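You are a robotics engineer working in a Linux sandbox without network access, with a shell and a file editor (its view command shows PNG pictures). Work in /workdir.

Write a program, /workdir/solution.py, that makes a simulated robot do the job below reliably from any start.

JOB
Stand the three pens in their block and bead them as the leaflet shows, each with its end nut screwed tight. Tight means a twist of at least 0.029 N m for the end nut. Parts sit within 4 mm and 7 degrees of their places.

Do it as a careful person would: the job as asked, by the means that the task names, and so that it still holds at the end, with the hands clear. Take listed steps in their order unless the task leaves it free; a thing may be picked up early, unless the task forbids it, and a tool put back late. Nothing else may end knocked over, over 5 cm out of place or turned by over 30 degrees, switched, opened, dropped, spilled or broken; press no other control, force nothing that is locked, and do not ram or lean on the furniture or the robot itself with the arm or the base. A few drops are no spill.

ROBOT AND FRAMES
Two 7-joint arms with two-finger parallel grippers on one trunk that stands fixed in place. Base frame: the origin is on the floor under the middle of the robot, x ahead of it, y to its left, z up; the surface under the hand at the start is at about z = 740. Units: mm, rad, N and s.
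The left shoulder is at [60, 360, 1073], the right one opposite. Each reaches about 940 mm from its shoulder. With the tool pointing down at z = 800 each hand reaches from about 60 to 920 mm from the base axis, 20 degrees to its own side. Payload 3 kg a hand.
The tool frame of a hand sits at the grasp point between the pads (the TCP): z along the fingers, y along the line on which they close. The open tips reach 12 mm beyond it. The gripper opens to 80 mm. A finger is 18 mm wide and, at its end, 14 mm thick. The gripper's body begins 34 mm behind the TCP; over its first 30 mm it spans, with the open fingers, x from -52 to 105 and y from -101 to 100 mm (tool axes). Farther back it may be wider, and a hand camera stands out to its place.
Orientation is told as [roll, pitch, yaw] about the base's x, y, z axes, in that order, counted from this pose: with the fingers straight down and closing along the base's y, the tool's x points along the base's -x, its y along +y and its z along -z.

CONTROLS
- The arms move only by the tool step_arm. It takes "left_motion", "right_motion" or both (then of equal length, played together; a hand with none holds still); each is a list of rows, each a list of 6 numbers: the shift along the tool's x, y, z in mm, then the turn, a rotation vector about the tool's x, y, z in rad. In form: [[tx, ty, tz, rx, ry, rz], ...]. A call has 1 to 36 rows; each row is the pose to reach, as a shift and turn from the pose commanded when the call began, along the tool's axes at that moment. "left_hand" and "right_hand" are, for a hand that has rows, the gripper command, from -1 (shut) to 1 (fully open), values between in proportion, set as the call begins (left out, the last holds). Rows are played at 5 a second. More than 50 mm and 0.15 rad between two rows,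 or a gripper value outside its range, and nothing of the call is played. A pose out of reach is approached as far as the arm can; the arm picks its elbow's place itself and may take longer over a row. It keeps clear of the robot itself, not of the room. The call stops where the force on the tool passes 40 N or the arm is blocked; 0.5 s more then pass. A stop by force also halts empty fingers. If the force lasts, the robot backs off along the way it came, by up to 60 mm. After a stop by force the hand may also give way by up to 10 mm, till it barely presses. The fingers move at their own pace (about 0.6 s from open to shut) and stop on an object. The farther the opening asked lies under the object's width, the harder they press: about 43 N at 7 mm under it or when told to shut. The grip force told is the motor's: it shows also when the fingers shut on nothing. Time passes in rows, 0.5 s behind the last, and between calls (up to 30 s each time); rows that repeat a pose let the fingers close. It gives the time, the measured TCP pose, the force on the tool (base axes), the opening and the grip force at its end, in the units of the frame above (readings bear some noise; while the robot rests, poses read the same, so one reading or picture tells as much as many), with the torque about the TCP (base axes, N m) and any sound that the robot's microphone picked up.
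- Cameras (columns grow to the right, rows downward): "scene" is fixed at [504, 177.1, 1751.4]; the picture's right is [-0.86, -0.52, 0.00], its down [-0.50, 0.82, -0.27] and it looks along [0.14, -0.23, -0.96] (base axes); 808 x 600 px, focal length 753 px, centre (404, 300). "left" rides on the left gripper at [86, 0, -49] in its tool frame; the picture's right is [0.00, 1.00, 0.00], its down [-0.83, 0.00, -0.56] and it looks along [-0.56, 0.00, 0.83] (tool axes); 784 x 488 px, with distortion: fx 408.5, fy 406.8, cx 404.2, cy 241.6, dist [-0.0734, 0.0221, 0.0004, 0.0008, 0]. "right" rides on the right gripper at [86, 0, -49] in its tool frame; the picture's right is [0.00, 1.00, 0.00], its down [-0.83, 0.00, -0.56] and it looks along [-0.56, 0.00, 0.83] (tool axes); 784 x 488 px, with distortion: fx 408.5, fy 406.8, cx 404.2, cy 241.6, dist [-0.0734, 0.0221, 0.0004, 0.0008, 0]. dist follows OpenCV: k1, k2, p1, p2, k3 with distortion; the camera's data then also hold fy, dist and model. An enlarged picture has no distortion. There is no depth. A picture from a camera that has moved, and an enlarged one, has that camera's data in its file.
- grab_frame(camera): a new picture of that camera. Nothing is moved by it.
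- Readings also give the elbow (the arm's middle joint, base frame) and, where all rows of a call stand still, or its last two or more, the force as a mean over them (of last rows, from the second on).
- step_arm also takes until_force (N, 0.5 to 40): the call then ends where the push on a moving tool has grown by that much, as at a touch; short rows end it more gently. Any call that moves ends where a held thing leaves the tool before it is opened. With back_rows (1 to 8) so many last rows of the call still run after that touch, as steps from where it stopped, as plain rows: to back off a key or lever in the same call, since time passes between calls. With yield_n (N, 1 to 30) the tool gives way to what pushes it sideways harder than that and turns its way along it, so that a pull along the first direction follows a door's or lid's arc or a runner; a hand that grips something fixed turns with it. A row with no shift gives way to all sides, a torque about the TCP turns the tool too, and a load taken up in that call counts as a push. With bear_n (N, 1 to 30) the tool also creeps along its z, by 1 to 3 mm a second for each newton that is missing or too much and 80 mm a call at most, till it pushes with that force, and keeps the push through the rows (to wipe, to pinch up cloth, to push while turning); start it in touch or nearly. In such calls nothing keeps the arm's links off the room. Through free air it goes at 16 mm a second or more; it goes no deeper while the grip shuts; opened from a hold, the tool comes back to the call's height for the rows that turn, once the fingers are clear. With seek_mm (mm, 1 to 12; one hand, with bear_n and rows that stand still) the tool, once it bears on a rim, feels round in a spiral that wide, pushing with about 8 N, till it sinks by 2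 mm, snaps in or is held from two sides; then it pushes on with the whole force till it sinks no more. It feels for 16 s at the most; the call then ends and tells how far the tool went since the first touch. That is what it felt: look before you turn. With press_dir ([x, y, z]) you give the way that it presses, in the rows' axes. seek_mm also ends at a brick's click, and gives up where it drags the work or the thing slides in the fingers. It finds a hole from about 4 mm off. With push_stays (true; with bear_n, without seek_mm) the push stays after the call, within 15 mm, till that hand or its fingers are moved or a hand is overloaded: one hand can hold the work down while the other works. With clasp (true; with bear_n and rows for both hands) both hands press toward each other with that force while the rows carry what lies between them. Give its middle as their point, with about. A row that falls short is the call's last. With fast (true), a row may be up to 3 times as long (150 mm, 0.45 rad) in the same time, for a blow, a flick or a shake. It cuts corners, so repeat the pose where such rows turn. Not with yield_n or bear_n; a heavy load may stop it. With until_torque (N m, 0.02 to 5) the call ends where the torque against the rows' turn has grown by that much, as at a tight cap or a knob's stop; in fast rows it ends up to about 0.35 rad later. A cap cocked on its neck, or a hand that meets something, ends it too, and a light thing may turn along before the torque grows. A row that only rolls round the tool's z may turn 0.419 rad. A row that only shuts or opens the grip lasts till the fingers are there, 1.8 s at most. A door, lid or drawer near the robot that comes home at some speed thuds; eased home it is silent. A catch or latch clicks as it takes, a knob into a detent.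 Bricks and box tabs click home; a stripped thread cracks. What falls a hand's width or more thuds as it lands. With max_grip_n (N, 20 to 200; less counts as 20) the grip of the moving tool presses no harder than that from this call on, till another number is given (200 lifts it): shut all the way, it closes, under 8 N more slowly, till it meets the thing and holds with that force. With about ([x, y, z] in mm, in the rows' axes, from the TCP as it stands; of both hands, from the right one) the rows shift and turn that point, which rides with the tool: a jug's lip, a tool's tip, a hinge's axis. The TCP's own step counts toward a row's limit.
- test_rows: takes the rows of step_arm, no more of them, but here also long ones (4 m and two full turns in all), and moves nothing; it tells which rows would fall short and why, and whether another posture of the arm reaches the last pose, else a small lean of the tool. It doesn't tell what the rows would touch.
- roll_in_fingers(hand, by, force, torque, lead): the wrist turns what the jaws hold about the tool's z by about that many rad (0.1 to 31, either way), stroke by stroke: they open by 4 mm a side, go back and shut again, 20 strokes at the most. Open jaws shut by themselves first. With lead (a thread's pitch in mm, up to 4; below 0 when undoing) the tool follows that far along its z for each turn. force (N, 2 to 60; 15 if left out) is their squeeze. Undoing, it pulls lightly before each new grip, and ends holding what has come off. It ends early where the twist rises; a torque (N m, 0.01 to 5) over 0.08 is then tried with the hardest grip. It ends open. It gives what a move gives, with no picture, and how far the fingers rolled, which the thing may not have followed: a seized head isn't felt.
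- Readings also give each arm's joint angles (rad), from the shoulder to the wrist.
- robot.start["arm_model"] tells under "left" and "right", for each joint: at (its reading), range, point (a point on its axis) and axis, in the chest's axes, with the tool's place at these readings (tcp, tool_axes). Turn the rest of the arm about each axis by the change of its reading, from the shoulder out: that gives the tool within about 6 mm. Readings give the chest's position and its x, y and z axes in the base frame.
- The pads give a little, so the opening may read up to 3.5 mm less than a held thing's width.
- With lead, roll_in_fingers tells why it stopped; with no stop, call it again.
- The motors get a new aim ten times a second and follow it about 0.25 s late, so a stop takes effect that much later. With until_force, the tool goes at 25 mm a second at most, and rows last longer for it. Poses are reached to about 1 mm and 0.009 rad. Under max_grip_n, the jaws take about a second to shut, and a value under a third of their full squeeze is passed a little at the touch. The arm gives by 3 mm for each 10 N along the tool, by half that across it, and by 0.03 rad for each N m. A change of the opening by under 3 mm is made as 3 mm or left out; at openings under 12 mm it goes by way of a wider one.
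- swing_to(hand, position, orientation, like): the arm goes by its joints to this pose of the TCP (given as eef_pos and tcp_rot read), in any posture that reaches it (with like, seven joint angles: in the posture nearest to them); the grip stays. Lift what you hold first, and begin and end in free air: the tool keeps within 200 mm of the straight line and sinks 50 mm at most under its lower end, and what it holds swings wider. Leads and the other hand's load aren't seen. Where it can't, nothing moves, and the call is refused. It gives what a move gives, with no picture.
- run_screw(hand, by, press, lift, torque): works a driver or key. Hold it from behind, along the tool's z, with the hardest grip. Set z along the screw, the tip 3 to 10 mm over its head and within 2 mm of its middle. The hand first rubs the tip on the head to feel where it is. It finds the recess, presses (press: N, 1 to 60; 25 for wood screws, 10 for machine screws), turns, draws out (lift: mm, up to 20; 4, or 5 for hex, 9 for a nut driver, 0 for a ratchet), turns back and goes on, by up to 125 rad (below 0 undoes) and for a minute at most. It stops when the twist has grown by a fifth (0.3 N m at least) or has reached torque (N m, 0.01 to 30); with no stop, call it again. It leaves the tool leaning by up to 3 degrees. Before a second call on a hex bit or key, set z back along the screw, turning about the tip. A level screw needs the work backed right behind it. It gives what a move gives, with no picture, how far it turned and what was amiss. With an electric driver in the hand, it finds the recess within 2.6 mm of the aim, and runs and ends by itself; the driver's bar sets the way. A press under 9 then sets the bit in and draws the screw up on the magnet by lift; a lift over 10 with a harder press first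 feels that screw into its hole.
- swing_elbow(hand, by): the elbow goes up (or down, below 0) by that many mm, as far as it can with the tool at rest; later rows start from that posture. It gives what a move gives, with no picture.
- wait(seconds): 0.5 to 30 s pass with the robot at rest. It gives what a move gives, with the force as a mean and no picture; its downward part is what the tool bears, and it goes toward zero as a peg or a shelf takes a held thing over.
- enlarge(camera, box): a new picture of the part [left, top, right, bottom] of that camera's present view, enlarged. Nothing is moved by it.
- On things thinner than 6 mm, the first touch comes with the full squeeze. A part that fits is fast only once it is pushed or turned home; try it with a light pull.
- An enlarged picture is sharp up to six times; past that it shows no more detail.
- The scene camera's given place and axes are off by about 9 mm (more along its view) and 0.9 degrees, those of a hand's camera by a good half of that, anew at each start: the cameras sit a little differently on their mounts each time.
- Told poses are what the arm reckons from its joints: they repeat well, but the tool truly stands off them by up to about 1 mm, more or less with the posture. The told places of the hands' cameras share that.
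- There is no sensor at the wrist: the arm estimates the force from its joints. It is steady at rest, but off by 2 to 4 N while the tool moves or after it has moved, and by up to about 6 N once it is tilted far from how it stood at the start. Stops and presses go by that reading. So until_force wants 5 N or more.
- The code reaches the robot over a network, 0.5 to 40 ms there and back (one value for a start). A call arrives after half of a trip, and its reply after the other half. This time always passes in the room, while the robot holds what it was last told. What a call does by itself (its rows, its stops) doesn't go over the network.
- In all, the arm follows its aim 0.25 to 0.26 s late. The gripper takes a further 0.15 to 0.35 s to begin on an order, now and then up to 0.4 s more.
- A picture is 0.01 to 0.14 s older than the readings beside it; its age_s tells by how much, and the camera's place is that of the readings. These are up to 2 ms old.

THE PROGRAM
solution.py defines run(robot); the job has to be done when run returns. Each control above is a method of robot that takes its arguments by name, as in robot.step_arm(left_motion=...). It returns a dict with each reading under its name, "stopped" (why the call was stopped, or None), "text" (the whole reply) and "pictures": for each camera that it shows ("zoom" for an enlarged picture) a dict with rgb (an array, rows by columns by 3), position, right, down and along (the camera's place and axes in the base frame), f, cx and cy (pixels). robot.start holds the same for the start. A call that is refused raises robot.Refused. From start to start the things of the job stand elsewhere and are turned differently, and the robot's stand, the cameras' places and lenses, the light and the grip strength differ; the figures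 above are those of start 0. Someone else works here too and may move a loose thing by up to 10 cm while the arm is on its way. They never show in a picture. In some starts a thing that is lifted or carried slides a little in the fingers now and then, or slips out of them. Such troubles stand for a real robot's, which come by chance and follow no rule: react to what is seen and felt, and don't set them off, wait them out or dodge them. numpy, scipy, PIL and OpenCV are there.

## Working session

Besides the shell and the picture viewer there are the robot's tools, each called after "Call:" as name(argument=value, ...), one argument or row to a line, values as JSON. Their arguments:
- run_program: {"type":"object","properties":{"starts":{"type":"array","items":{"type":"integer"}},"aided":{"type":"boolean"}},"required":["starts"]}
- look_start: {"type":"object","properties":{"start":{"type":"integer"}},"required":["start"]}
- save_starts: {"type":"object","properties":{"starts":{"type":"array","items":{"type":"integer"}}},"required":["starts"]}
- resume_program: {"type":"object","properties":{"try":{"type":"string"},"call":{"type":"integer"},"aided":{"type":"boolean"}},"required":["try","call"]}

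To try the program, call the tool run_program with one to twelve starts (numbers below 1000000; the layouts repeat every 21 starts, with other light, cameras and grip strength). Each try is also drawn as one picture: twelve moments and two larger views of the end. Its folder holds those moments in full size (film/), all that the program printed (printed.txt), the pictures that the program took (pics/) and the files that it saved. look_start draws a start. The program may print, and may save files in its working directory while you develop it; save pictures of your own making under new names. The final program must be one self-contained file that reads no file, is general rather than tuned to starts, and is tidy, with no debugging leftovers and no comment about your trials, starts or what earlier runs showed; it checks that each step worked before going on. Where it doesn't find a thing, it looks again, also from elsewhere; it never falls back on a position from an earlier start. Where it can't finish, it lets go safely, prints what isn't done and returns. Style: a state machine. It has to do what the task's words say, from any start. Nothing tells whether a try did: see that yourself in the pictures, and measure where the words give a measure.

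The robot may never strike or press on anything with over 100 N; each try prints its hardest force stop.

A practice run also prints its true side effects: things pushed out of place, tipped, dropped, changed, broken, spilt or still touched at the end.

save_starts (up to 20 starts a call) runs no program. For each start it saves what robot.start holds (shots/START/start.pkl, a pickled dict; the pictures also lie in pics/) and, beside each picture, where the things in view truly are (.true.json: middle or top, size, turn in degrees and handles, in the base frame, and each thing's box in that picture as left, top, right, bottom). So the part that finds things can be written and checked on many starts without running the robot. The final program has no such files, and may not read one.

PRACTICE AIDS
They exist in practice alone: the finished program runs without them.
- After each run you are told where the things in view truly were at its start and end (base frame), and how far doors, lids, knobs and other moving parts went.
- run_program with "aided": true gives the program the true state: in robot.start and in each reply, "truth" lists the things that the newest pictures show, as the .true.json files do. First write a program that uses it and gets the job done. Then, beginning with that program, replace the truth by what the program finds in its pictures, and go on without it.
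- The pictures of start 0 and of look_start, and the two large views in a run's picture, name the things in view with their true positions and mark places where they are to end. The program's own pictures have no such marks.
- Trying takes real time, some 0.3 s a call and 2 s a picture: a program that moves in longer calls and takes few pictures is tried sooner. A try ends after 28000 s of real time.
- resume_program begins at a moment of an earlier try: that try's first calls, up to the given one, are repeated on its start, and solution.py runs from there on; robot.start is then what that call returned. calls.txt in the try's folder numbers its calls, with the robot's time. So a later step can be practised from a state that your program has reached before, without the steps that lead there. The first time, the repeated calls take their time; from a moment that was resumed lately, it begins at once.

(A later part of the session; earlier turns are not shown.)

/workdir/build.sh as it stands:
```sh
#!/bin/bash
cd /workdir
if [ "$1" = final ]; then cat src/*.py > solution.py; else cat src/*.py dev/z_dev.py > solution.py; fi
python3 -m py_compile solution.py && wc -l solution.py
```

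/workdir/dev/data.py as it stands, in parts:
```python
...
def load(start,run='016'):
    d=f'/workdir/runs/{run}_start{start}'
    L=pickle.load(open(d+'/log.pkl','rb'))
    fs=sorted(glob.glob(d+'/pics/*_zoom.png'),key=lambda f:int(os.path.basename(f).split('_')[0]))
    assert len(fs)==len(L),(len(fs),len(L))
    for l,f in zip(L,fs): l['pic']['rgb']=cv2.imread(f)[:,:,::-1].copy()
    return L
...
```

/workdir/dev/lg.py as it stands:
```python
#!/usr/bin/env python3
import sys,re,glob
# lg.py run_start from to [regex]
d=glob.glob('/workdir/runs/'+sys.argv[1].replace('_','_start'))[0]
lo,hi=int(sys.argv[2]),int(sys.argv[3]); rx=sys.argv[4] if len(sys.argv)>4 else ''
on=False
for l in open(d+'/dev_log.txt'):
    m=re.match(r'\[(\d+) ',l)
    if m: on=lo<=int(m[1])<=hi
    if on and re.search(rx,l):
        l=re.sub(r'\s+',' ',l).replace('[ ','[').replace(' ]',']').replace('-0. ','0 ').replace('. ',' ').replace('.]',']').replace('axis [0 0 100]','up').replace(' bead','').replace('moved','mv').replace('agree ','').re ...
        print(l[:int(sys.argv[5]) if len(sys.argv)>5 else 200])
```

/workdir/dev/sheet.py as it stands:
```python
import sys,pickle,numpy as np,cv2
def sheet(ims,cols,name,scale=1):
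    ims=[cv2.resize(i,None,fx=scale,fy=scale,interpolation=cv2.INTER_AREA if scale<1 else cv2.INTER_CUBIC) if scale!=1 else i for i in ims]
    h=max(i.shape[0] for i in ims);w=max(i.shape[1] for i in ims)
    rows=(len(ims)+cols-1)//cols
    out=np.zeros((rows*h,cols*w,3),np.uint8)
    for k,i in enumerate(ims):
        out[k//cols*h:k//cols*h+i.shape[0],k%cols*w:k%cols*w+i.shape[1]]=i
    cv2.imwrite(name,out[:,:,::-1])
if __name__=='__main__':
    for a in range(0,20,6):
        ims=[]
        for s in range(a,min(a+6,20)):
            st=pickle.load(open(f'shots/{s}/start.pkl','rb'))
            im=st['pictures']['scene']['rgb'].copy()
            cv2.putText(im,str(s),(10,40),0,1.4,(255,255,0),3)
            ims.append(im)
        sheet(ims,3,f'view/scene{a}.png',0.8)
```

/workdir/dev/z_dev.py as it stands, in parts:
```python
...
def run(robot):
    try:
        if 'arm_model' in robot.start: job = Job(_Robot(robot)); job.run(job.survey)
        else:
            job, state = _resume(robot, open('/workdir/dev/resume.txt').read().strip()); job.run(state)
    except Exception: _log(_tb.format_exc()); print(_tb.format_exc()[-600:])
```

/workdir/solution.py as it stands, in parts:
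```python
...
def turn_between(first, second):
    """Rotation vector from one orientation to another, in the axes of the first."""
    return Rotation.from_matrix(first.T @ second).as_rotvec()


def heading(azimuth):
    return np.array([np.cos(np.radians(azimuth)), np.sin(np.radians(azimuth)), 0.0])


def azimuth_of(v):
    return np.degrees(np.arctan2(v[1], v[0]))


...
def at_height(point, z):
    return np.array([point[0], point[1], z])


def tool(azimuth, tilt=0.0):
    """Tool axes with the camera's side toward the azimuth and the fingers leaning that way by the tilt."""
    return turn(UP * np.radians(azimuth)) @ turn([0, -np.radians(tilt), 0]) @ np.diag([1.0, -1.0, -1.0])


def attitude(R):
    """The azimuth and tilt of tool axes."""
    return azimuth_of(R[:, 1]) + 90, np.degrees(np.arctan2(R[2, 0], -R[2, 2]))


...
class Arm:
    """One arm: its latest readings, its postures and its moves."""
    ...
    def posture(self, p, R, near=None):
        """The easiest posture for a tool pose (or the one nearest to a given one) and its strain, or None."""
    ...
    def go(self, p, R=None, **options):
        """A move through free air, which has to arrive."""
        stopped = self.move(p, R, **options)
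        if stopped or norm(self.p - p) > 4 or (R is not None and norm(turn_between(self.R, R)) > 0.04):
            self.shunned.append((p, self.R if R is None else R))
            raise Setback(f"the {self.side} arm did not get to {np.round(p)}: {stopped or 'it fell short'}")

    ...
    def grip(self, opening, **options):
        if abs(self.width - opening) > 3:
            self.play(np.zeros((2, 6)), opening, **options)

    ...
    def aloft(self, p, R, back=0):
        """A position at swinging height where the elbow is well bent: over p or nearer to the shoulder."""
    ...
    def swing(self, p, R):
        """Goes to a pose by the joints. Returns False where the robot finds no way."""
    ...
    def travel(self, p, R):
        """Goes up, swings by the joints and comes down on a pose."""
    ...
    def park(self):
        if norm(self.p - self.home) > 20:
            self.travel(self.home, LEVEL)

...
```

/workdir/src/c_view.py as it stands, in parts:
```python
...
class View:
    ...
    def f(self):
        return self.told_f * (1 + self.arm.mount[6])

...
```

Call:
resume_program(
  try="runs/020_start2",
  call=687,
  aided=true,
)

```text
start 2: the program ran to its end; ended at 851 s after 6 calls; force stops 0; side effects: bp pink pen is still touched; picture: runs/022_start2/film.png
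truly, at the start (base frame, mm): pen block middle [740.0, 60.0, 763.0], turned -90.0 degrees; pink pen middle [716.0, 352.0, 759.0], turned -85.0 degrees; white round bead middle [616.0, -182.0, 750.0], turned -64.0 degrees; red diamond bead middle [640.0, -121.0, 750.0], turned -36.0 degrees; yellow round bead middle [842.0, -4.0, 750.0], turned -24.0 degrees; teal pen middle [720.0, 301.0, 759.0], turned -85.0 degrees; blue barrel bead middle [787.0, -376.0, 750.0], turned -138.0 degrees; white diamond bead middle [827.0, -75.0, 750.0], turned 94.0 degrees; green round bead middle [660.0, -35.0, 750.0], turned 77.0 degrees; black pen middle [712.0, 401.0, 759.0], turned -85.0 degrees; orange round bead middle [832.0, -399.0, 750.0], turned 154.0 degrees; purple barrel bead middle [601.0, -21.0, 750.0], turned -171.0 degrees; pink diamond bead middle [706.0, -240.0, 758.0], turned -88.0 degrees; end nut middle [756.0, -238.0, 756.0], turned -88.0 degrees; end nut middle [754.0, -190.0, 756.0], turned -88.0 degrees; end nut middle [800.0, -270.0, 754.0], turned -89.0 degrees
truly, at the end (base frame, mm): pen block middle [609.0, 123.0, 763.0], turned -83.0 degrees; pink pen middle [476.0, 480.0, 1046.0], turned 90.0 degrees; white round bead middle [458.0, 479.0, 1046.0], turned 90.0 degrees; red diamond bead middle [437.0, 480.0, 1046.0], turned -104.0 degrees; yellow round bead middle [417.0, 480.0, 1046.0], turned 90.0 degrees; teal pen middle [610.0, 122.0, 822.0], turned -72.0 degrees; blue barrel bead middle [610.0, 122.0, 840.0], turned -99.0 degrees; white diamond bead middle [610.0, 123.0, 860.0], turned 120.0 degrees; green round bead middle [610.0, 122.0, 880.0], turned 13.0 degrees; black pen middle [617.0, 52.0, 822.0], turned -93.0 degrees; orange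 round bead middle [617.0, 51.0, 840.0], turned -165.0 degrees; purple barrel bead middle [616.0, 51.0, 860.0], turned -108.0 degrees; pink diamond bead middle [616.0, 50.0, 880.0], turned -98.0 degrees; end nut middle [616.0, 50.0, 901.0], turned -66.0 degrees; end nut middle [397.0, 480.0, 1047.0], turned 90.0 degrees; end nut middle [610.0, 122.0, 901.0], turned -52.0 degrees
   try: return f(self)
                ~^^^^^^
  File "solution.py", line 1266, in survey
    views.append(arm.look())
                 ~~~~~~~~^^
  File "solution.py", line 1632, in _look2
    v = _look(self, *a); _S['pics'].append(dict(n=_S['n'], side=self.side, p=v.p, R=v.R, told=v.told, f=v.told_f, centre=v.centre, opening=v.opening, mount=self.mount.copy(), gains=self.gains.copy())); return v
  File "solution.py", line 274, in look
    size = np.array(self.robot.start["pictures"][self.side]["rgb"].shape[1::-1])
                    ~~~~~~~~~~~~~~~~~~~~~~~~~~~~^^^^^^^^^^^
KeyError: 'right'
```

```bash
cd /workdir && sed -i "s/if 'arm_model' in robot.start: job/if robot.start['time'] < 1: job/" dev/z_dev.py && ./build.sh
```

```text
1678 solution.py
```

Call:
resume_program(
  try="runs/020_start2",
  call=687,
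  aided=true,
)

```text
start 2: the program ran to its end; ended at 1053 s after 137 calls; force stops 1, the hardest at 40 N; side effects: none; picture: runs/023_start2/film.png
truly, at the start (base frame, mm): pen block middle [740.0, 60.0, 763.0], turned -90.0 degrees; pink pen middle [716.0, 352.0, 759.0], turned -85.0 degrees; white round bead middle [616.0, -182.0, 750.0], turned -64.0 degrees; red diamond bead middle [640.0, -121.0, 750.0], turned -36.0 degrees; yellow round bead middle [842.0, -4.0, 750.0], turned -24.0 degrees; teal pen middle [720.0, 301.0, 759.0], turned -85.0 degrees; blue barrel bead middle [787.0, -376.0, 750.0], turned -138.0 degrees; white diamond bead middle [827.0, -75.0, 750.0], turned 94.0 degrees; green round bead middle [660.0, -35.0, 750.0], turned 77.0 degrees; black pen middle [712.0, 401.0, 759.0], turned -85.0 degrees; orange round bead middle [832.0, -399.0, 750.0], turned 154.0 degrees; purple barrel bead middle [601.0, -21.0, 750.0], turned -171.0 degrees; pink diamond bead middle [706.0, -240.0, 758.0], turned -88.0 degrees; end nut middle [756.0, -238.0, 756.0], turned -88.0 degrees; end nut middle [754.0, -190.0, 756.0], turned -88.0 degrees; end nut middle [800.0, -270.0, 754.0], turned -89.0 degrees
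truly, at the end (base frame, mm): pen block middle [609.0, 123.0, 763.0], turned -83.0 degrees; pink pen middle [601.0, 191.0, 822.0], turned -95.0 degrees; white round bead middle [602.0, 191.0, 840.0], turned -34.0 degrees; red diamond bead middle [602.0, 190.0, 860.0], turned -9.0 degrees; yellow round bead middle [602.0, 190.0, 880.0], turned -53.0 degrees; teal pen middle [610.0, 122.0, 822.0], turned -72.0 degrees; blue barrel bead middle [610.0, 122.0, 840.0], turned -99.0 degrees; white diamond bead middle [610.0, 123.0, 860.0], turned 120.0 degrees; green round bead middle [610.0, 122.0, 880.0], turned 13.0 degrees; black pen middle [617.0, 52.0, 822.0], turned -93.0 degrees; orange round bead middle [617.0, 51.0, 840.0], turned -165.0 degrees; purple barrel bead middle [616.0, 51.0, 860.0], turned -108.0 degrees; pink diamond bead middle [616.0, 50.0, 880.0], turned -98.0 degrees; end nut middle [616.0, 50.0, 901.0], turned -66.0 degrees; end nut middle [602.0, 190.0, 901.0], turned -87.0 degrees; end nut middle [610.0, 122.0, 901.0], turned -53.0 degrees
Setback in tighten: the right arm did not get to [570. 223. 945.]: it fell short
Setback in survey: the left arm did not get to [ 523.  181. 1020.]: stopped in row 3 (left hand): the force on the tool passed its limit at 40 N (the readings are from after the stop) (hand on the other arm); the commanded pose is now the measured one
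Not found: the pink pen
Not found: the pink pen
Not found: the pink pen
Setback in find_pens: no arm can look at [964. -48. 763.]
Setback in find_pens: no arm can look at [964. -46. 763.]
Not done: the pink pen does not stand; the teal pen has a loose nut; the black pen has a loose nut
```

```bash
cd /workdir && dev/lg.py 023_2 680 740 '' 260 | head -40; python3 - <<'EOF'
import cv2,glob
fs=sorted(glob.glob('/workdir/runs/023_start2/film/*')); print([f.split('/')[-1] for f in fs])
EOF
```

```text
[687 0s] tighten 
[688 0s] REFUSED swing_to it found no way there; nothing mv [549.8 200.6 1020] 
[689 0s] REFUSED swing_to it found no way there; nothing mv [523.5 170.5 1020] 
[692 850s] REFUSED swing_to it found no way there; nothing mv [549.8 200.6 1020] 
[693 854s] NOTE right hand out of reach, approached as far as the arm can: row 10 (row 10: the arm would meet the other arm; short by 30.0 mm and 0.0 rad) 
[693 854s] SETBACK the right arm did not get to [570 223 945]: it fell short 
[693 854s] recover 
[696 858s] survey 
[698 860s] NOTE left hand out of reach, approached as far as the arm can: row 3 (row 3: the arm would meet the other arm; short by 9.0 mm and 0.0 rad) 
[698 860s] STOP step_arm stopped in row 3 (left hand): the force on the tool passed its limit at 40 N (the readings are from after the stop) (hand on the other arm); the comma [523.5 181.3 979.8] 
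[698 860s] SETBACK the left arm did not get to [523 181 1020]: stopped in row 3 (left hand): the force on the tool passed its limit at 40 N (the readings are from after the stop) (hand on the other arm); the comman 
[698 860s] recover 
[701 864s] survey 
[722 891s] find_fixtures 
[722 891s] find_pens 
[722 891s] fit 6 [756.5 -216.4 740] mv [-1.5 -0.4 0] az -87.2 share 0.84 
[726 904s] fit 2 [609.8 122.8 740] mv [-0.2 0.8 -0] az -83.2 share 0.68 
[726 904s] loc 2 [609.8 122.8 763.2] mv [-0.2 0.8 -0] up 0.82 | pen block err [0.8 -0.2 0.2] t 0 
[732 910s] loc 2 [597.4 199.7 839.2] mv [-6.1 7.3 -2.2] axis [2.1 0.1 100] 0.15 | white round err [-4.6 8.7 -0.8] t 1 
[732 910s] survey 
['00_839s.png', '01_839s.png', '02_884s.png', '03_884s.png', '04_930s.png', '05_930s.png', '06_984s.png', '07_984s.png', '08_1038s.png', '09_1038s.png', '10_1053s.png', '11_1053s.png']
```

```bash
cd /workdir && python3 dev/rv.py 023_start2 2 0.7 732:2
```

```text
(no output)
```

View /workdir/view/a.png

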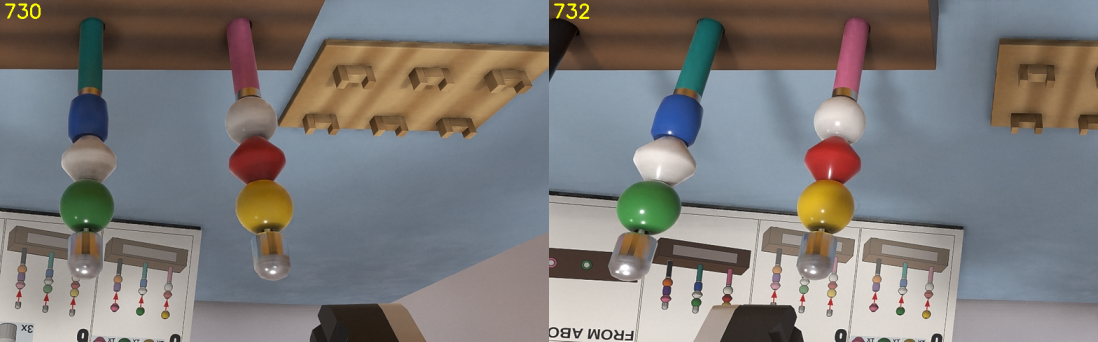

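```bash
cd /workdir && cat src/*.py > solution.py; cat >> solution.py <<'EOF'
import pickle,re
np.set_printoptions(precision=2, suppress=True, linewidth=200)
def run(robot):
    L,R=Arm(robot,'left'),Arm(robot,'right'); out=[]
    L.grip(10); R.grip(20)
    R.travel(np.array([560,-400,1020.]),tool(5))
    def ok(pen,s):
        b=azimuth_of(pen-R.shoulder); q=pen+s*heading(b+90); Q=tool(b)
        rv=turn_between(R.R,Q); rows=[np.r_[R.R.T@(at_height(q,z)-R.p),rv+[0,0,a]] for z,a in((960,0),(916,0),(916,1.2),(916,2.4),(916,3.6),(916,4.6))]
        t=robot.test_rows(right_motion=np.array(rows).tolist())['text']
        return 'fall short' not in t, t
    for x in (600,680):
      for az in (-8,8,22):
        for y in (200,110,20,-70,-160):
            pen=np.array([x,y,827.]); Q=tool(az,88)
            if L.posture(pen,Q)[1]>6: continue
            try:
                if attitude(L.R)[1]>60: L.go(L.aloft(L.p,L.R))
                L.swing(L.aloft(pen,Q),Q) or L.travel(at_height(pen,1020),Q)
                L.go(pen,Q)
            except Setback as e: print(x,y,az,e); continue
            lo,hi,why=-80,176,''
            for _ in range(5):
                m=(lo+hi)/2; g,t=ok(pen,m)
                if g: lo=m
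                else: hi=m; why=t
            out.append((x,y,az,L.joints,L.p,L.R,lo,why))
    pickle.dump(out,open('arms.pkl','wb'))
    L.park()
EOF
```

```text
(no output)
```

Call:
run_program(
  starts=[2],
  aided=true,
)

```text
start 2: the program ran to its end; ended at 154 s after 232 calls; force stops 0; side effects: none; picture: runs/024_start2/film.png
truly, at the start (base frame, mm): pen block middle [740.0, 60.0, 763.0], turned -90.0 degrees; pink pen middle [716.0, 352.0, 759.0], turned -85.0 degrees; white round bead middle [616.0, -182.0, 750.0], turned -64.0 degrees; red diamond bead middle [640.0, -121.0, 750.0], turned -36.0 degrees; yellow round bead middle [842.0, -4.0, 750.0], turned -24.0 degrees; teal pen middle [720.0, 301.0, 759.0], turned -85.0 degrees; blue barrel bead middle [787.0, -376.0, 750.0], turned -138.0 degrees; white diamond bead middle [827.0, -75.0, 750.0], turned 94.0 degrees; green round bead middle [660.0, -35.0, 750.0], turned 77.0 degrees; black pen middle [712.0, 401.0, 759.0], turned -85.0 degrees; orange round bead middle [832.0, -399.0, 750.0], turned 154.0 degrees; purple barrel bead middle [601.0, -21.0, 750.0], turned -171.0 degrees; pink diamond bead middle [706.0, -240.0, 758.0], turned -88.0 degrees; end nut middle [756.0, -238.0, 756.0], turned -88.0 degrees; end nut middle [754.0, -190.0, 756.0], turned -88.0 degrees; end nut middle [800.0, -270.0, 754.0], turned -89.0 degrees
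truly, at the end (base frame, mm): pen block middle [740.0, 60.0, 763.0], turned -90.0 degrees; pink pen middle [716.0, 352.0, 759.0], turned -85.0 degrees; white round bead middle [616.0, -182.0, 750.0], turned -64.0 degrees; red diamond bead middle [640.0, -121.0, 750.0], turned -36.0 degrees; yellow round bead middle [842.0, -4.0, 750.0], turned -24.0 degrees; teal pen middle [720.0, 301.0, 759.0], turned -85.0 degrees; blue barrel bead middle [787.0, -376.0, 750.0], turned -138.0 degrees; white diamond bead middle [827.0, -75.0, 750.0], turned 94.0 degrees; green round bead middle [660.0, -35.0, 750.0], turned 77.0 degrees; black pen middle [712.0, 401.0, 759.0], turned -85.0 degrees; orange round bead middle [832.0, -399.0, 750.0], turned 154.0 degrees; purple barrel bead middle [601.0, -21.0, 750.0], turned -171.0 degrees; pink diamond bead middle [706.0, -240.0, 758.0], turned -88.0 degrees; end nut middle [756.0, -238.0, 756.0], turned -88.0 degrees; end nut middle [754.0, -190.0, 756.0], turned -88.0 degrees; end nut middle [800.0, -270.0, 754.0], turned -89.0 degrees
600 200 -8 the left arm can't reach [ 600.  200. 1020.]
680 200 -8 the left arm can't reach [ 680.  200. 1020.]
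```

```bash
cd /workdir && python3 - <<'EOF'
import pickle,re,numpy as np,glob
np.set_printoptions(precision=2, suppress=True, linewidth=200)
for x,y,az,q,p,R,lo,why in pickle.load(open(sorted(glob.glob('runs/*/arms.pkl'))[-1],'rb')):
    print(x,y,az,q,lo,re.findall(r'\((row \d+: [^;]*)',why))
EOF
```

```text
600 110 -8 [ 0.39  0.62  0.15  2.35 -2.77  1.41 -0.14] 64.0 ['row 1: the arm would meet the other arm']
600 20 -8 [ 0.75  0.68 -0.03  2.17 -2.53  1.28 -0.15] 88.0 ['row 1: the arm would meet the other arm']
600 -70 -8 [ 0.9   0.79 -0.06  1.95 -2.37  1.2  -0.26] 120.0 ['row 6: joint 1, 7 at its end (1 is at the shoulder)']
600 -160 -8 [ 1.06  0.93 -0.16  1.67 -2.19  1.09 -0.35] 168.0 []
600 200 8 [ 1.    0.67 -0.46  2.37 -2.36  1.23  0.09] 56.0 ['row 1: the arm would meet the other arm']
600 110 8 [ 0.76  0.65 -0.09  2.25 -2.29  1.33 -0.14] 64.0 ['row 1: the arm would meet the other arm']
600 20 8 [ 0.83  0.73 -0.02  2.06 -2.15  1.33 -0.27] 88.0 ['row 1: the arm would meet the other arm']
600 -70 8 [ 0.92  0.85 -0.02  1.82 -2.02  1.3  -0.41] 120.0 ['row 6: joint 1, 7 at its end (1 is at the shoulder)']
600 -160 8 [ 1.15  1.02 -0.22  1.51 -1.79  1.18 -0.54] 168.0 []
600 200 22 [ 0.72  0.64 -0.14  2.3  -2.12  1.36 -0.13] 24.0 ['row 1: the arm would meet the other arm']
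600 110 22 [ 0.96  0.72 -0.23  2.13 -1.92  1.29 -0.23] 80.0 ['row 2: the arm would meet the other arm']
600 20 22 [ 0.89  0.8  -0.04  1.93 -1.85  1.39 -0.39] 80.0 ['row 2: the arm would meet the other arm']
600 -70 22 [ 0.95  0.93  0.    1.67 -1.76  1.42 -0.53] 112.0 ['row 6: joint 1, 7 at its end (1 is at the shoulder)']
600 -160 22 [ 1.3   1.18 -0.41  1.3  -1.34  1.22 -0.72] 168.0 []
680 110 -8 [ 0.53  0.71 -0.06  2.1  -2.77  1.22 -0.08] 80.0 ['row 2: the arm would meet the other arm']
680 20 -8 [ 0.61  0.79 -0.    1.94 -2.62  1.17 -0.2 ] 112.0 ['row 2: the arm would meet the other arm']
680 -70 -8 [ 0.81  0.9  -0.09  1.71 -2.43  1.07 -0.28] 168.0 []
680 -160 -8 [ 0.94  1.06 -0.16  1.41 -2.23  0.97 -0.42] 168.0 []
680 200 8 [ 0.52  0.69 -0.12  2.16 -2.54  1.26 -0.09] -80 ['row 1: the arm is stretched']
680 110 8 [ 0.52  0.74  0.03  2.04 -2.41  1.28 -0.26] 72.0 ['row 2: the arm would meet the other arm']
680 20 8 [ 0.83  0.85 -0.16  1.83 -2.18  1.16 -0.3 ] 136.0 ['row 2: the arm would meet the other arm']
680 -70 8 [ 0.87  0.96 -0.09  1.6  -2.06  1.16 -0.47] 168.0 []
680 -160 8 [ 0.99  1.15 -0.17  1.26 -1.85  1.1  -0.65] 168.0 []
680 200 22 [ 0.5   0.72 -0.03  2.09 -2.24  1.31 -0.25] -80 ['row 1: the arm is stretched']
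680 110 22 [ 0.57  0.8   0.05  1.94 -2.11  1.34 -0.37] 64.0 ['row 2: the arm would meet the other arm']
680 20 22 [ 0.92  0.92 -0.21  1.71 -1.84  1.21 -0.45] 144.0 ['row 2: the arm would meet the other arm']
680 -70 22 [ 0.85  1.06 -0.01  1.43 -1.82  1.34 -0.63] 168.0 []
680 -160 22 [ 1.2   1.37 -0.55  0.99 -1.21  1.12 -0.87] 168.0 []
```

```bash
cd /workdir && ./build.sh && wc -l src/* dev/z_dev.py solution.py && cat src/a_base.py src/b_arm.py
```

```text
1678 solution.py
    84 src/a_base.py
   213 src/b_arm.py
   172 src/c_view.py
    98 src/d_shapes.py
   102 src/e_survey.py
   391 src/f_table.py
   528 src/g_job.py
    90 dev/z_dev.py
  1678 solution.py
  3356 total
"""Stands three pens in their block, beads them as the leaflet shows and screws their end nuts tight.

Lengths are in mm in the robot's base frame. Azimuths and tilts are in degrees, other angles in rad.
"""
import copy
import itertools

import cv2
import numpy as np
from scipy.spatial.transform import Rotation

UP = np.array([0.0, 0.0, 1.0])
TABLE = 740.0


class Setback(Exception):
    """A step did not work out; the state machine looks again and retries."""


class OutOfSight(Setback):
    """No hand can bring its camera to look at a place."""


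# ---------------------------------------------------------------------------------------------- geometry

def norm(v):
    return np.linalg.norm(v, axis=-1)


def unit(v):
    return v / norm(v)[..., None]


def turn(vector):
    """Rotation matrix of a rotation vector."""
    return cv2.Rodrigues(np.asarray(vector, float))[0]


def turn_between(first, second):
    """Rotation vector from one orientation to another, in the axes of the first."""
    return Rotation.from_matrix(first.T @ second).as_rotvec()


def heading(azimuth):
    return np.array([np.cos(np.radians(azimuth)), np.sin(np.radians(azimuth)), 0.0])


def azimuth_of(v):
    return np.degrees(np.arctan2(v[1], v[0]))


def wrapped(degrees):
    return (degrees + 180) % 360 - 180


def at_height(point, z):
    return np.array([point[0], point[1], z])


def tool(azimuth, tilt=0.0):
    """Tool axes with the camera's side toward the azimuth and the fingers leaning that way by the tilt."""
    return turn(UP * np.radians(azimuth)) @ turn([0, -np.radians(tilt), 0]) @ np.diag([1.0, -1.0, -1.0])


def attitude(R):
    """The azimuth and tilt of tool axes."""
    return azimuth_of(R[:, 1]) + 90, np.degrees(np.arctan2(R[2, 0], -R[2, 2]))


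def distance_to_line(points, start, end):
    """Distances from points to a stretch of line."""
    share = np.clip((points - start) @ (end - start) / (norm(end - start) ** 2 + 1e-9), 0, 1)
    return norm(points - start - share[..., None] * (end - start))


def spin(axis, angles):
    """Stack of rotation matrices about the y (1) or z (2) axis."""
    i, j = (axis + 1) % 3, (axis + 2) % 3
    out = np.zeros((len(angles), 3, 3))
    out[:, axis, axis] = 1
    out[:, i, i] = out[:, j, j] = np.cos(angles)
    out[:, j, i], out[:, i, j] = np.sin(angles), -np.sin(angles)
    return out


# -------------------------------------------------------------------------------------------------- arms

LEVEL = tool(180)                                   # the orientation that reads as [0, 0, 0]
UPPER_ARM = np.array([82.5, 0.0, 316.0])            # link vectors: shoulder to elbow, elbow to wrist, wrist to TCP
FOREARM = np.array([-82.5, 0.0, 384.0])
WRIST_TO_TCP = np.array([-88.0, 0.0, 207.0])
CAMERA_PLACE = np.array([86.0, 0.0, -49.0])         # nominal camera mount in the tool frame
CAMERA_AXES = unit(np.array([[0, 1, 0], [-0.827, 0, -0.562], [-0.562, 0, 0.827]])).T
MOUNT_SPREAD = np.array([6, 6, 10, 0.015, 0.015, 0.015, 0.005])
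SAFE_Z, SWING_Z = 935.0, 1020.0                     # TCP heights for straight moves and for swings over the pens


class Arm:
    """One arm: its latest readings, its postures and its moves."""

    def __init__(self, robot, side):
        model = robot.start["arm_model"][side]
        self.robot, self.side = robot, side
        self.sign = 1 if side == "left" else -1
        self.limits = np.array(model["range"])
        self.shoulder = np.add(robot.start["chest position"], model["point"][0])
        self.home = np.array([480.0, self.sign * 480.0, 1050.0])
        self.mount = np.zeros(7)                    # true camera against the told one: shift, turn and focal length
        self.gains = np.ones(3)                     # its camera's colour balance
        self.calibrated = False
        self.load = None                            # the Grasp with which it carries something
        self.shunned = []                           # poses that it failed to get to
        self.read(robot.start)

    def read(self, reply):
        self.p = np.array(reply[self.side + "_eef_pos"])
        self.R = Rotation.from_euler("xyz", reply[self.side + "_tcp_rot"]).as_matrix() @ LEVEL
        self.joints = np.array(reply[self.side + "_joint angles"])
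        self.width = reply[self.side + "_gripper_width"]
        return reply

    def postures(self, p, R):
        """All postures for a tool pose: rows of seven joint angles, the elbow and the wrist."""
        q7 = np.linspace(*self.limits[6], 160)
        r6 = R @ spin(2, self.sign * q7)
        wrist = p - r6 @ WRIST_TO_TCP
        span = wrist - self.shoulder
        upper, fore = norm(UPPER_ARM), norm(FOREARM)
        cosine = (norm(span) ** 2 - upper ** 2 - fore ** 2) / (2 * upper * fore)
        q4 = np.arccos(UPPER_ARM @ FOREARM / upper / fore) + np.arccos(np.clip(cosine, -1, 1))
        span4 = spin(1, -q4) @ UPPER_ARM + FOREARM
        span6 = np.einsum("nji,nj->ni", r6, span)
        ratio = span4[:, 2] / np.hypot(span6[:, 0], span6[:, 2])
        solvable = (np.abs(cosine) < 1) & (np.abs(ratio) < 1)
        found = []
        for flip in (1, -1):
            q6 = np.arctan2(-span6[:, 0], span6[:, 2]) + flip * np.arccos(np.clip(ratio, -1, 1))
            q6 = (q6 + np.pi / 2) % (2 * np.pi) - np.pi / 2
            span5 = np.einsum("nij,nj->ni", spin(1, q6), span6)
            q5 = np.arctan2(-span5[:, 1] * span4[:, 0], span5[:, 0] * span4[:, 0])
            r3 = r6 @ spin(1, -q6) @ spin(2, -q5) @ spin(1, -q4)
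            for lean in (1, -1):
                q1 = np.arctan2(lean * r3[:, 1, 2], lean * r3[:, 0, 2])
                q2 = lean * np.arccos(np.clip(r3[:, 2, 2], -1, 1))
                q3 = np.arctan2(lean * r3[:, 2, 1], -lean * r3[:, 2, 0])
                mirror = -self.sign
                found.append(np.c_[mirror * q1, q2, mirror * q3, q4, mirror * q5, q6, q7,
                                   self.shoulder + r3 @ UPPER_ARM, wrist][solvable])
        return np.vstack(found)

    def posture(self, p, R, near=None):
        """The easiest posture for a tool pose (or the one nearest to a given one) and its strain, or None."""
        rows = self.postures(p, R)
        room = np.minimum(rows[:, :7] - self.limits[:, 0], self.limits[:, 1] - rows[:, :7])
        room[:, 3] = np.minimum(room[:, 3], rows[:, 3] - 0.56)
        usable = (room.min(axis=1) > 0.08) & (rows[:, 9] > self.shoulder[2] - 30)
        usable &= (np.abs(rows[:, 4]) < 1.9) | (R[2, 2] > -0.5)        # the wrist flips over only for a level hand
        if not usable.any():
            return None, np.inf
        rows, room = rows[usable], room[usable]
        strain = rows[:, 2] ** 2 + 0.3 * rows[:, 4] ** 2 + (0.1 / room).sum(axis=1)
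        best = np.argmin(strain if near is None else norm(rows[:, :7] - near[:7]))
        return rows[best], strain[best]

    def play(self, rows, opening=None, **options):
        options[self.side + "_motion"] = np.asarray(rows, float).tolist()
        if opening is not None:
            options[self.side + "_hand"] = float(np.clip(opening / 40 - 1, -1, 1))
        return self.read(self.robot.step_arm(**options))["stopped"]

    def move(self, p, R=None, pace=40.0, rest=0, **options):
        """Straight move to a pose, at so many mm a row. Returns why it was stopped, or None."""
        while True:
            way = np.r_[self.R.T @ (p - self.p), np.zeros(3) if R is None else turn_between(self.R, R)]
            count = int(max(norm(way[:3]) / pace, norm(way[3:]) / 0.14)) + 1
            shares = np.r_[np.arange(1, count + 1) / count, np.ones(rest)]
            stopped = self.play(np.outer(shares[:36], way), **options)
            if stopped or len(shares) <= 36:
                return stopped

    def go(self, p, R=None, **options):
        """A move through free air, which has to arrive."""
        stopped = self.move(p, R, **options)
        if stopped or norm(self.p - p) > 4 or (R is not None and norm(turn_between(self.R, R)) > 0.04):
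            self.shunned.append((p, self.R if R is None else R))
            raise Setback(f"the {self.side} arm did not get to {np.round(p)}: {stopped or 'it fell short'}")

    def settle(self, p):
        """Takes out what is left of the position error."""
        for _ in range(3):
            if norm(self.p - p) > 0.3:
                self.go(p, rest=1)

    def grip(self, opening, **options):
        if abs(self.width - opening) > 3:
            self.play(np.zeros((2, 6)), opening, **options)

    def roll(self, angle):
        """Turns the tool about its own z."""
        count = int(abs(angle) / 0.41) + 1
        if self.play(np.outer(np.arange(1, count + 1) / count, [0, 0, 0, 0, 0, angle])):
            raise Setback(f"the {self.side} wrist was stopped in its turn")

    def aloft(self, p, R, back=0):
        """A position at swinging height where the elbow is well bent: over p or nearer to the shoulder."""
        for nearer in range(back, back + 200, 15):
            high = at_height(p - nearer * heading(azimuth_of(p - self.shoulder)), max(p[2], SWING_Z))
            posture = self.posture(high, R)[0]
            if posture is not None and posture[3] > 1.1:
                return high
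        return at_height(p, max(p[2], SWING_Z))

    def swing(self, p, R):
        """Goes to a pose by the joints. Returns False where the robot finds no way."""
        posture = self.posture(p, R)[0]
        if posture is None:
            return False
        angles = Rotation.from_matrix(R @ LEVEL.T).as_euler("xyz")
        try:
            reply = self.read(self.robot.swing_to(hand=self.side, position=p.tolist(), orientation=angles.tolist(),
                                                  like=posture[:7].tolist()))
        except self.robot.Refused:
            return False
        if reply["stopped"]:
            raise Setback(f"the {self.side} arm was stopped in its swing: {reply['stopped']}")
        return True

    def rise(self):
        if self.p[2] < SAFE_Z - 2:
            self.go(at_height(self.p, SAFE_Z))

    def travel(self, p, R):
        """Goes up, swings by the joints and comes down on a pose."""
        goal = self.posture(p, R)[0]
        if goal is None:
            raise Setback(f"the {self.side} arm can't reach {np.round(p)}")
        self.rise()
        if np.abs(goal[:7] - self.joints).max() > 0.7:
            if self.p[2] < SWING_Z - 5:
                self.go(self.aloft(self.p, self.R))
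            if not any(self.swing(self.aloft(p, R, back), R) for back in (0, 70)):
                halfway = np.array([560.0, self.sign * 200.0, SWING_Z + 30])
                self.swing(halfway, self.R)
                if not any(self.swing(place, R) for place in (halfway, self.home)):
                    raise Setback(f"the {self.side} arm finds no way to {np.round(p)}")
                self.swing(self.aloft(p, R, 30), R)
        if p[2] < SAFE_Z and norm(self.p[:2] - p[:2]) + 100 * norm(turn_between(self.R, R)) > 6:
            self.go(at_height(p, SAFE_Z), R)
        self.go(p, R, rest=1)

    def courses(self, p, R):
        """Lists of poses that lead to a pose, turning on the way, last or first, the way the wrist has room for."""
        start, goal = at_height(self.p, p[2]), self.posture(p, R)[0]
        (azimuth, tilt), (last_azimuth, last_tilt) = attitude(self.R), attitude(R)
        about = azimuth_of(p - self.shoulder) - azimuth_of(start - self.shoulder)
        about += 0 if goal is None else self.sign * np.degrees(goal[6] - self.joints[6])
        about += wrapped(last_azimuth - azimuth - about)
        shares = np.linspace(0, 1, int(abs(about) / 70) + 2)
        turns = [tool(azimuth + share * about, tilt + share * (last_tilt - tilt)) for share in shares]
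        yield [(start + share * (p - start), Q) for share, Q in zip(shares, turns)]
        yield [(start, turns[0])] + [(p, Q) for Q in turns]
        yield [(start, Q) for Q in turns] + [(p, R)]

    def park(self):
        if norm(self.p - self.home) > 20:
            self.travel(self.home, LEVEL)

    def aim(self, target, R, distance):
        """TCP position from which the camera looks straight at a target."""
        return target - R @ (CAMERA_PLACE + distance * CAMERA_AXES[:, 2])

    def look(self, points=None, margin=12.0):
        """An undistorted picture: the whole view, or enlarged around some points."""
        size = np.array(self.robot.start["pictures"][self.side]["rgb"].shape[1::-1])
        low, high = np.zeros(2), size
        if points is not None:
            lens = self.robot.start["pictures"][self.side]
            seen = (np.atleast_2d(points) - self.p - self.R @ (CAMERA_PLACE + CAMERA_AXES @ self.mount[:3]))
            seen = seen @ self.R @ CAMERA_AXES @ turn(self.mount[3:6])
            depth = np.maximum(seen[:, 2:], 20)
            slope = seen[:, :2] / depth
            slope *= 1 + lens["dist"][0] * np.minimum(norm(slope)[:, None], 1.2) ** 2
            corners = np.r_[slope - margin / depth, slope + margin / depth] * lens["f"] + [lens["cx"], lens["cy"]]
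            half = size / 2 * np.clip((np.ptp(corners, axis=0) / size).max(), 1 / 6, 1)
            middle = np.clip((corners.min(axis=0) + corners.max(axis=0)) / 2, half, size - half)
            low, high = middle - half, middle + half
        reply = self.robot.enlarge(camera=self.side, box=[int(v) for v in (*low, *high)])
        return View(reply["pictures"]["zoom"], self)

    def stereo(self, p, R, baseline, points, margin=12.0):
        """Two pictures of some points, from both sides of a pose."""
        views = []
        for side in (-1, 1):
            if norm(self.p - p - side * baseline * R[:, 1]) > 3:
                self.go(p + side * baseline * R[:, 1], R, rest=1)
            views.append(self.look(points, margin))
        return views
```

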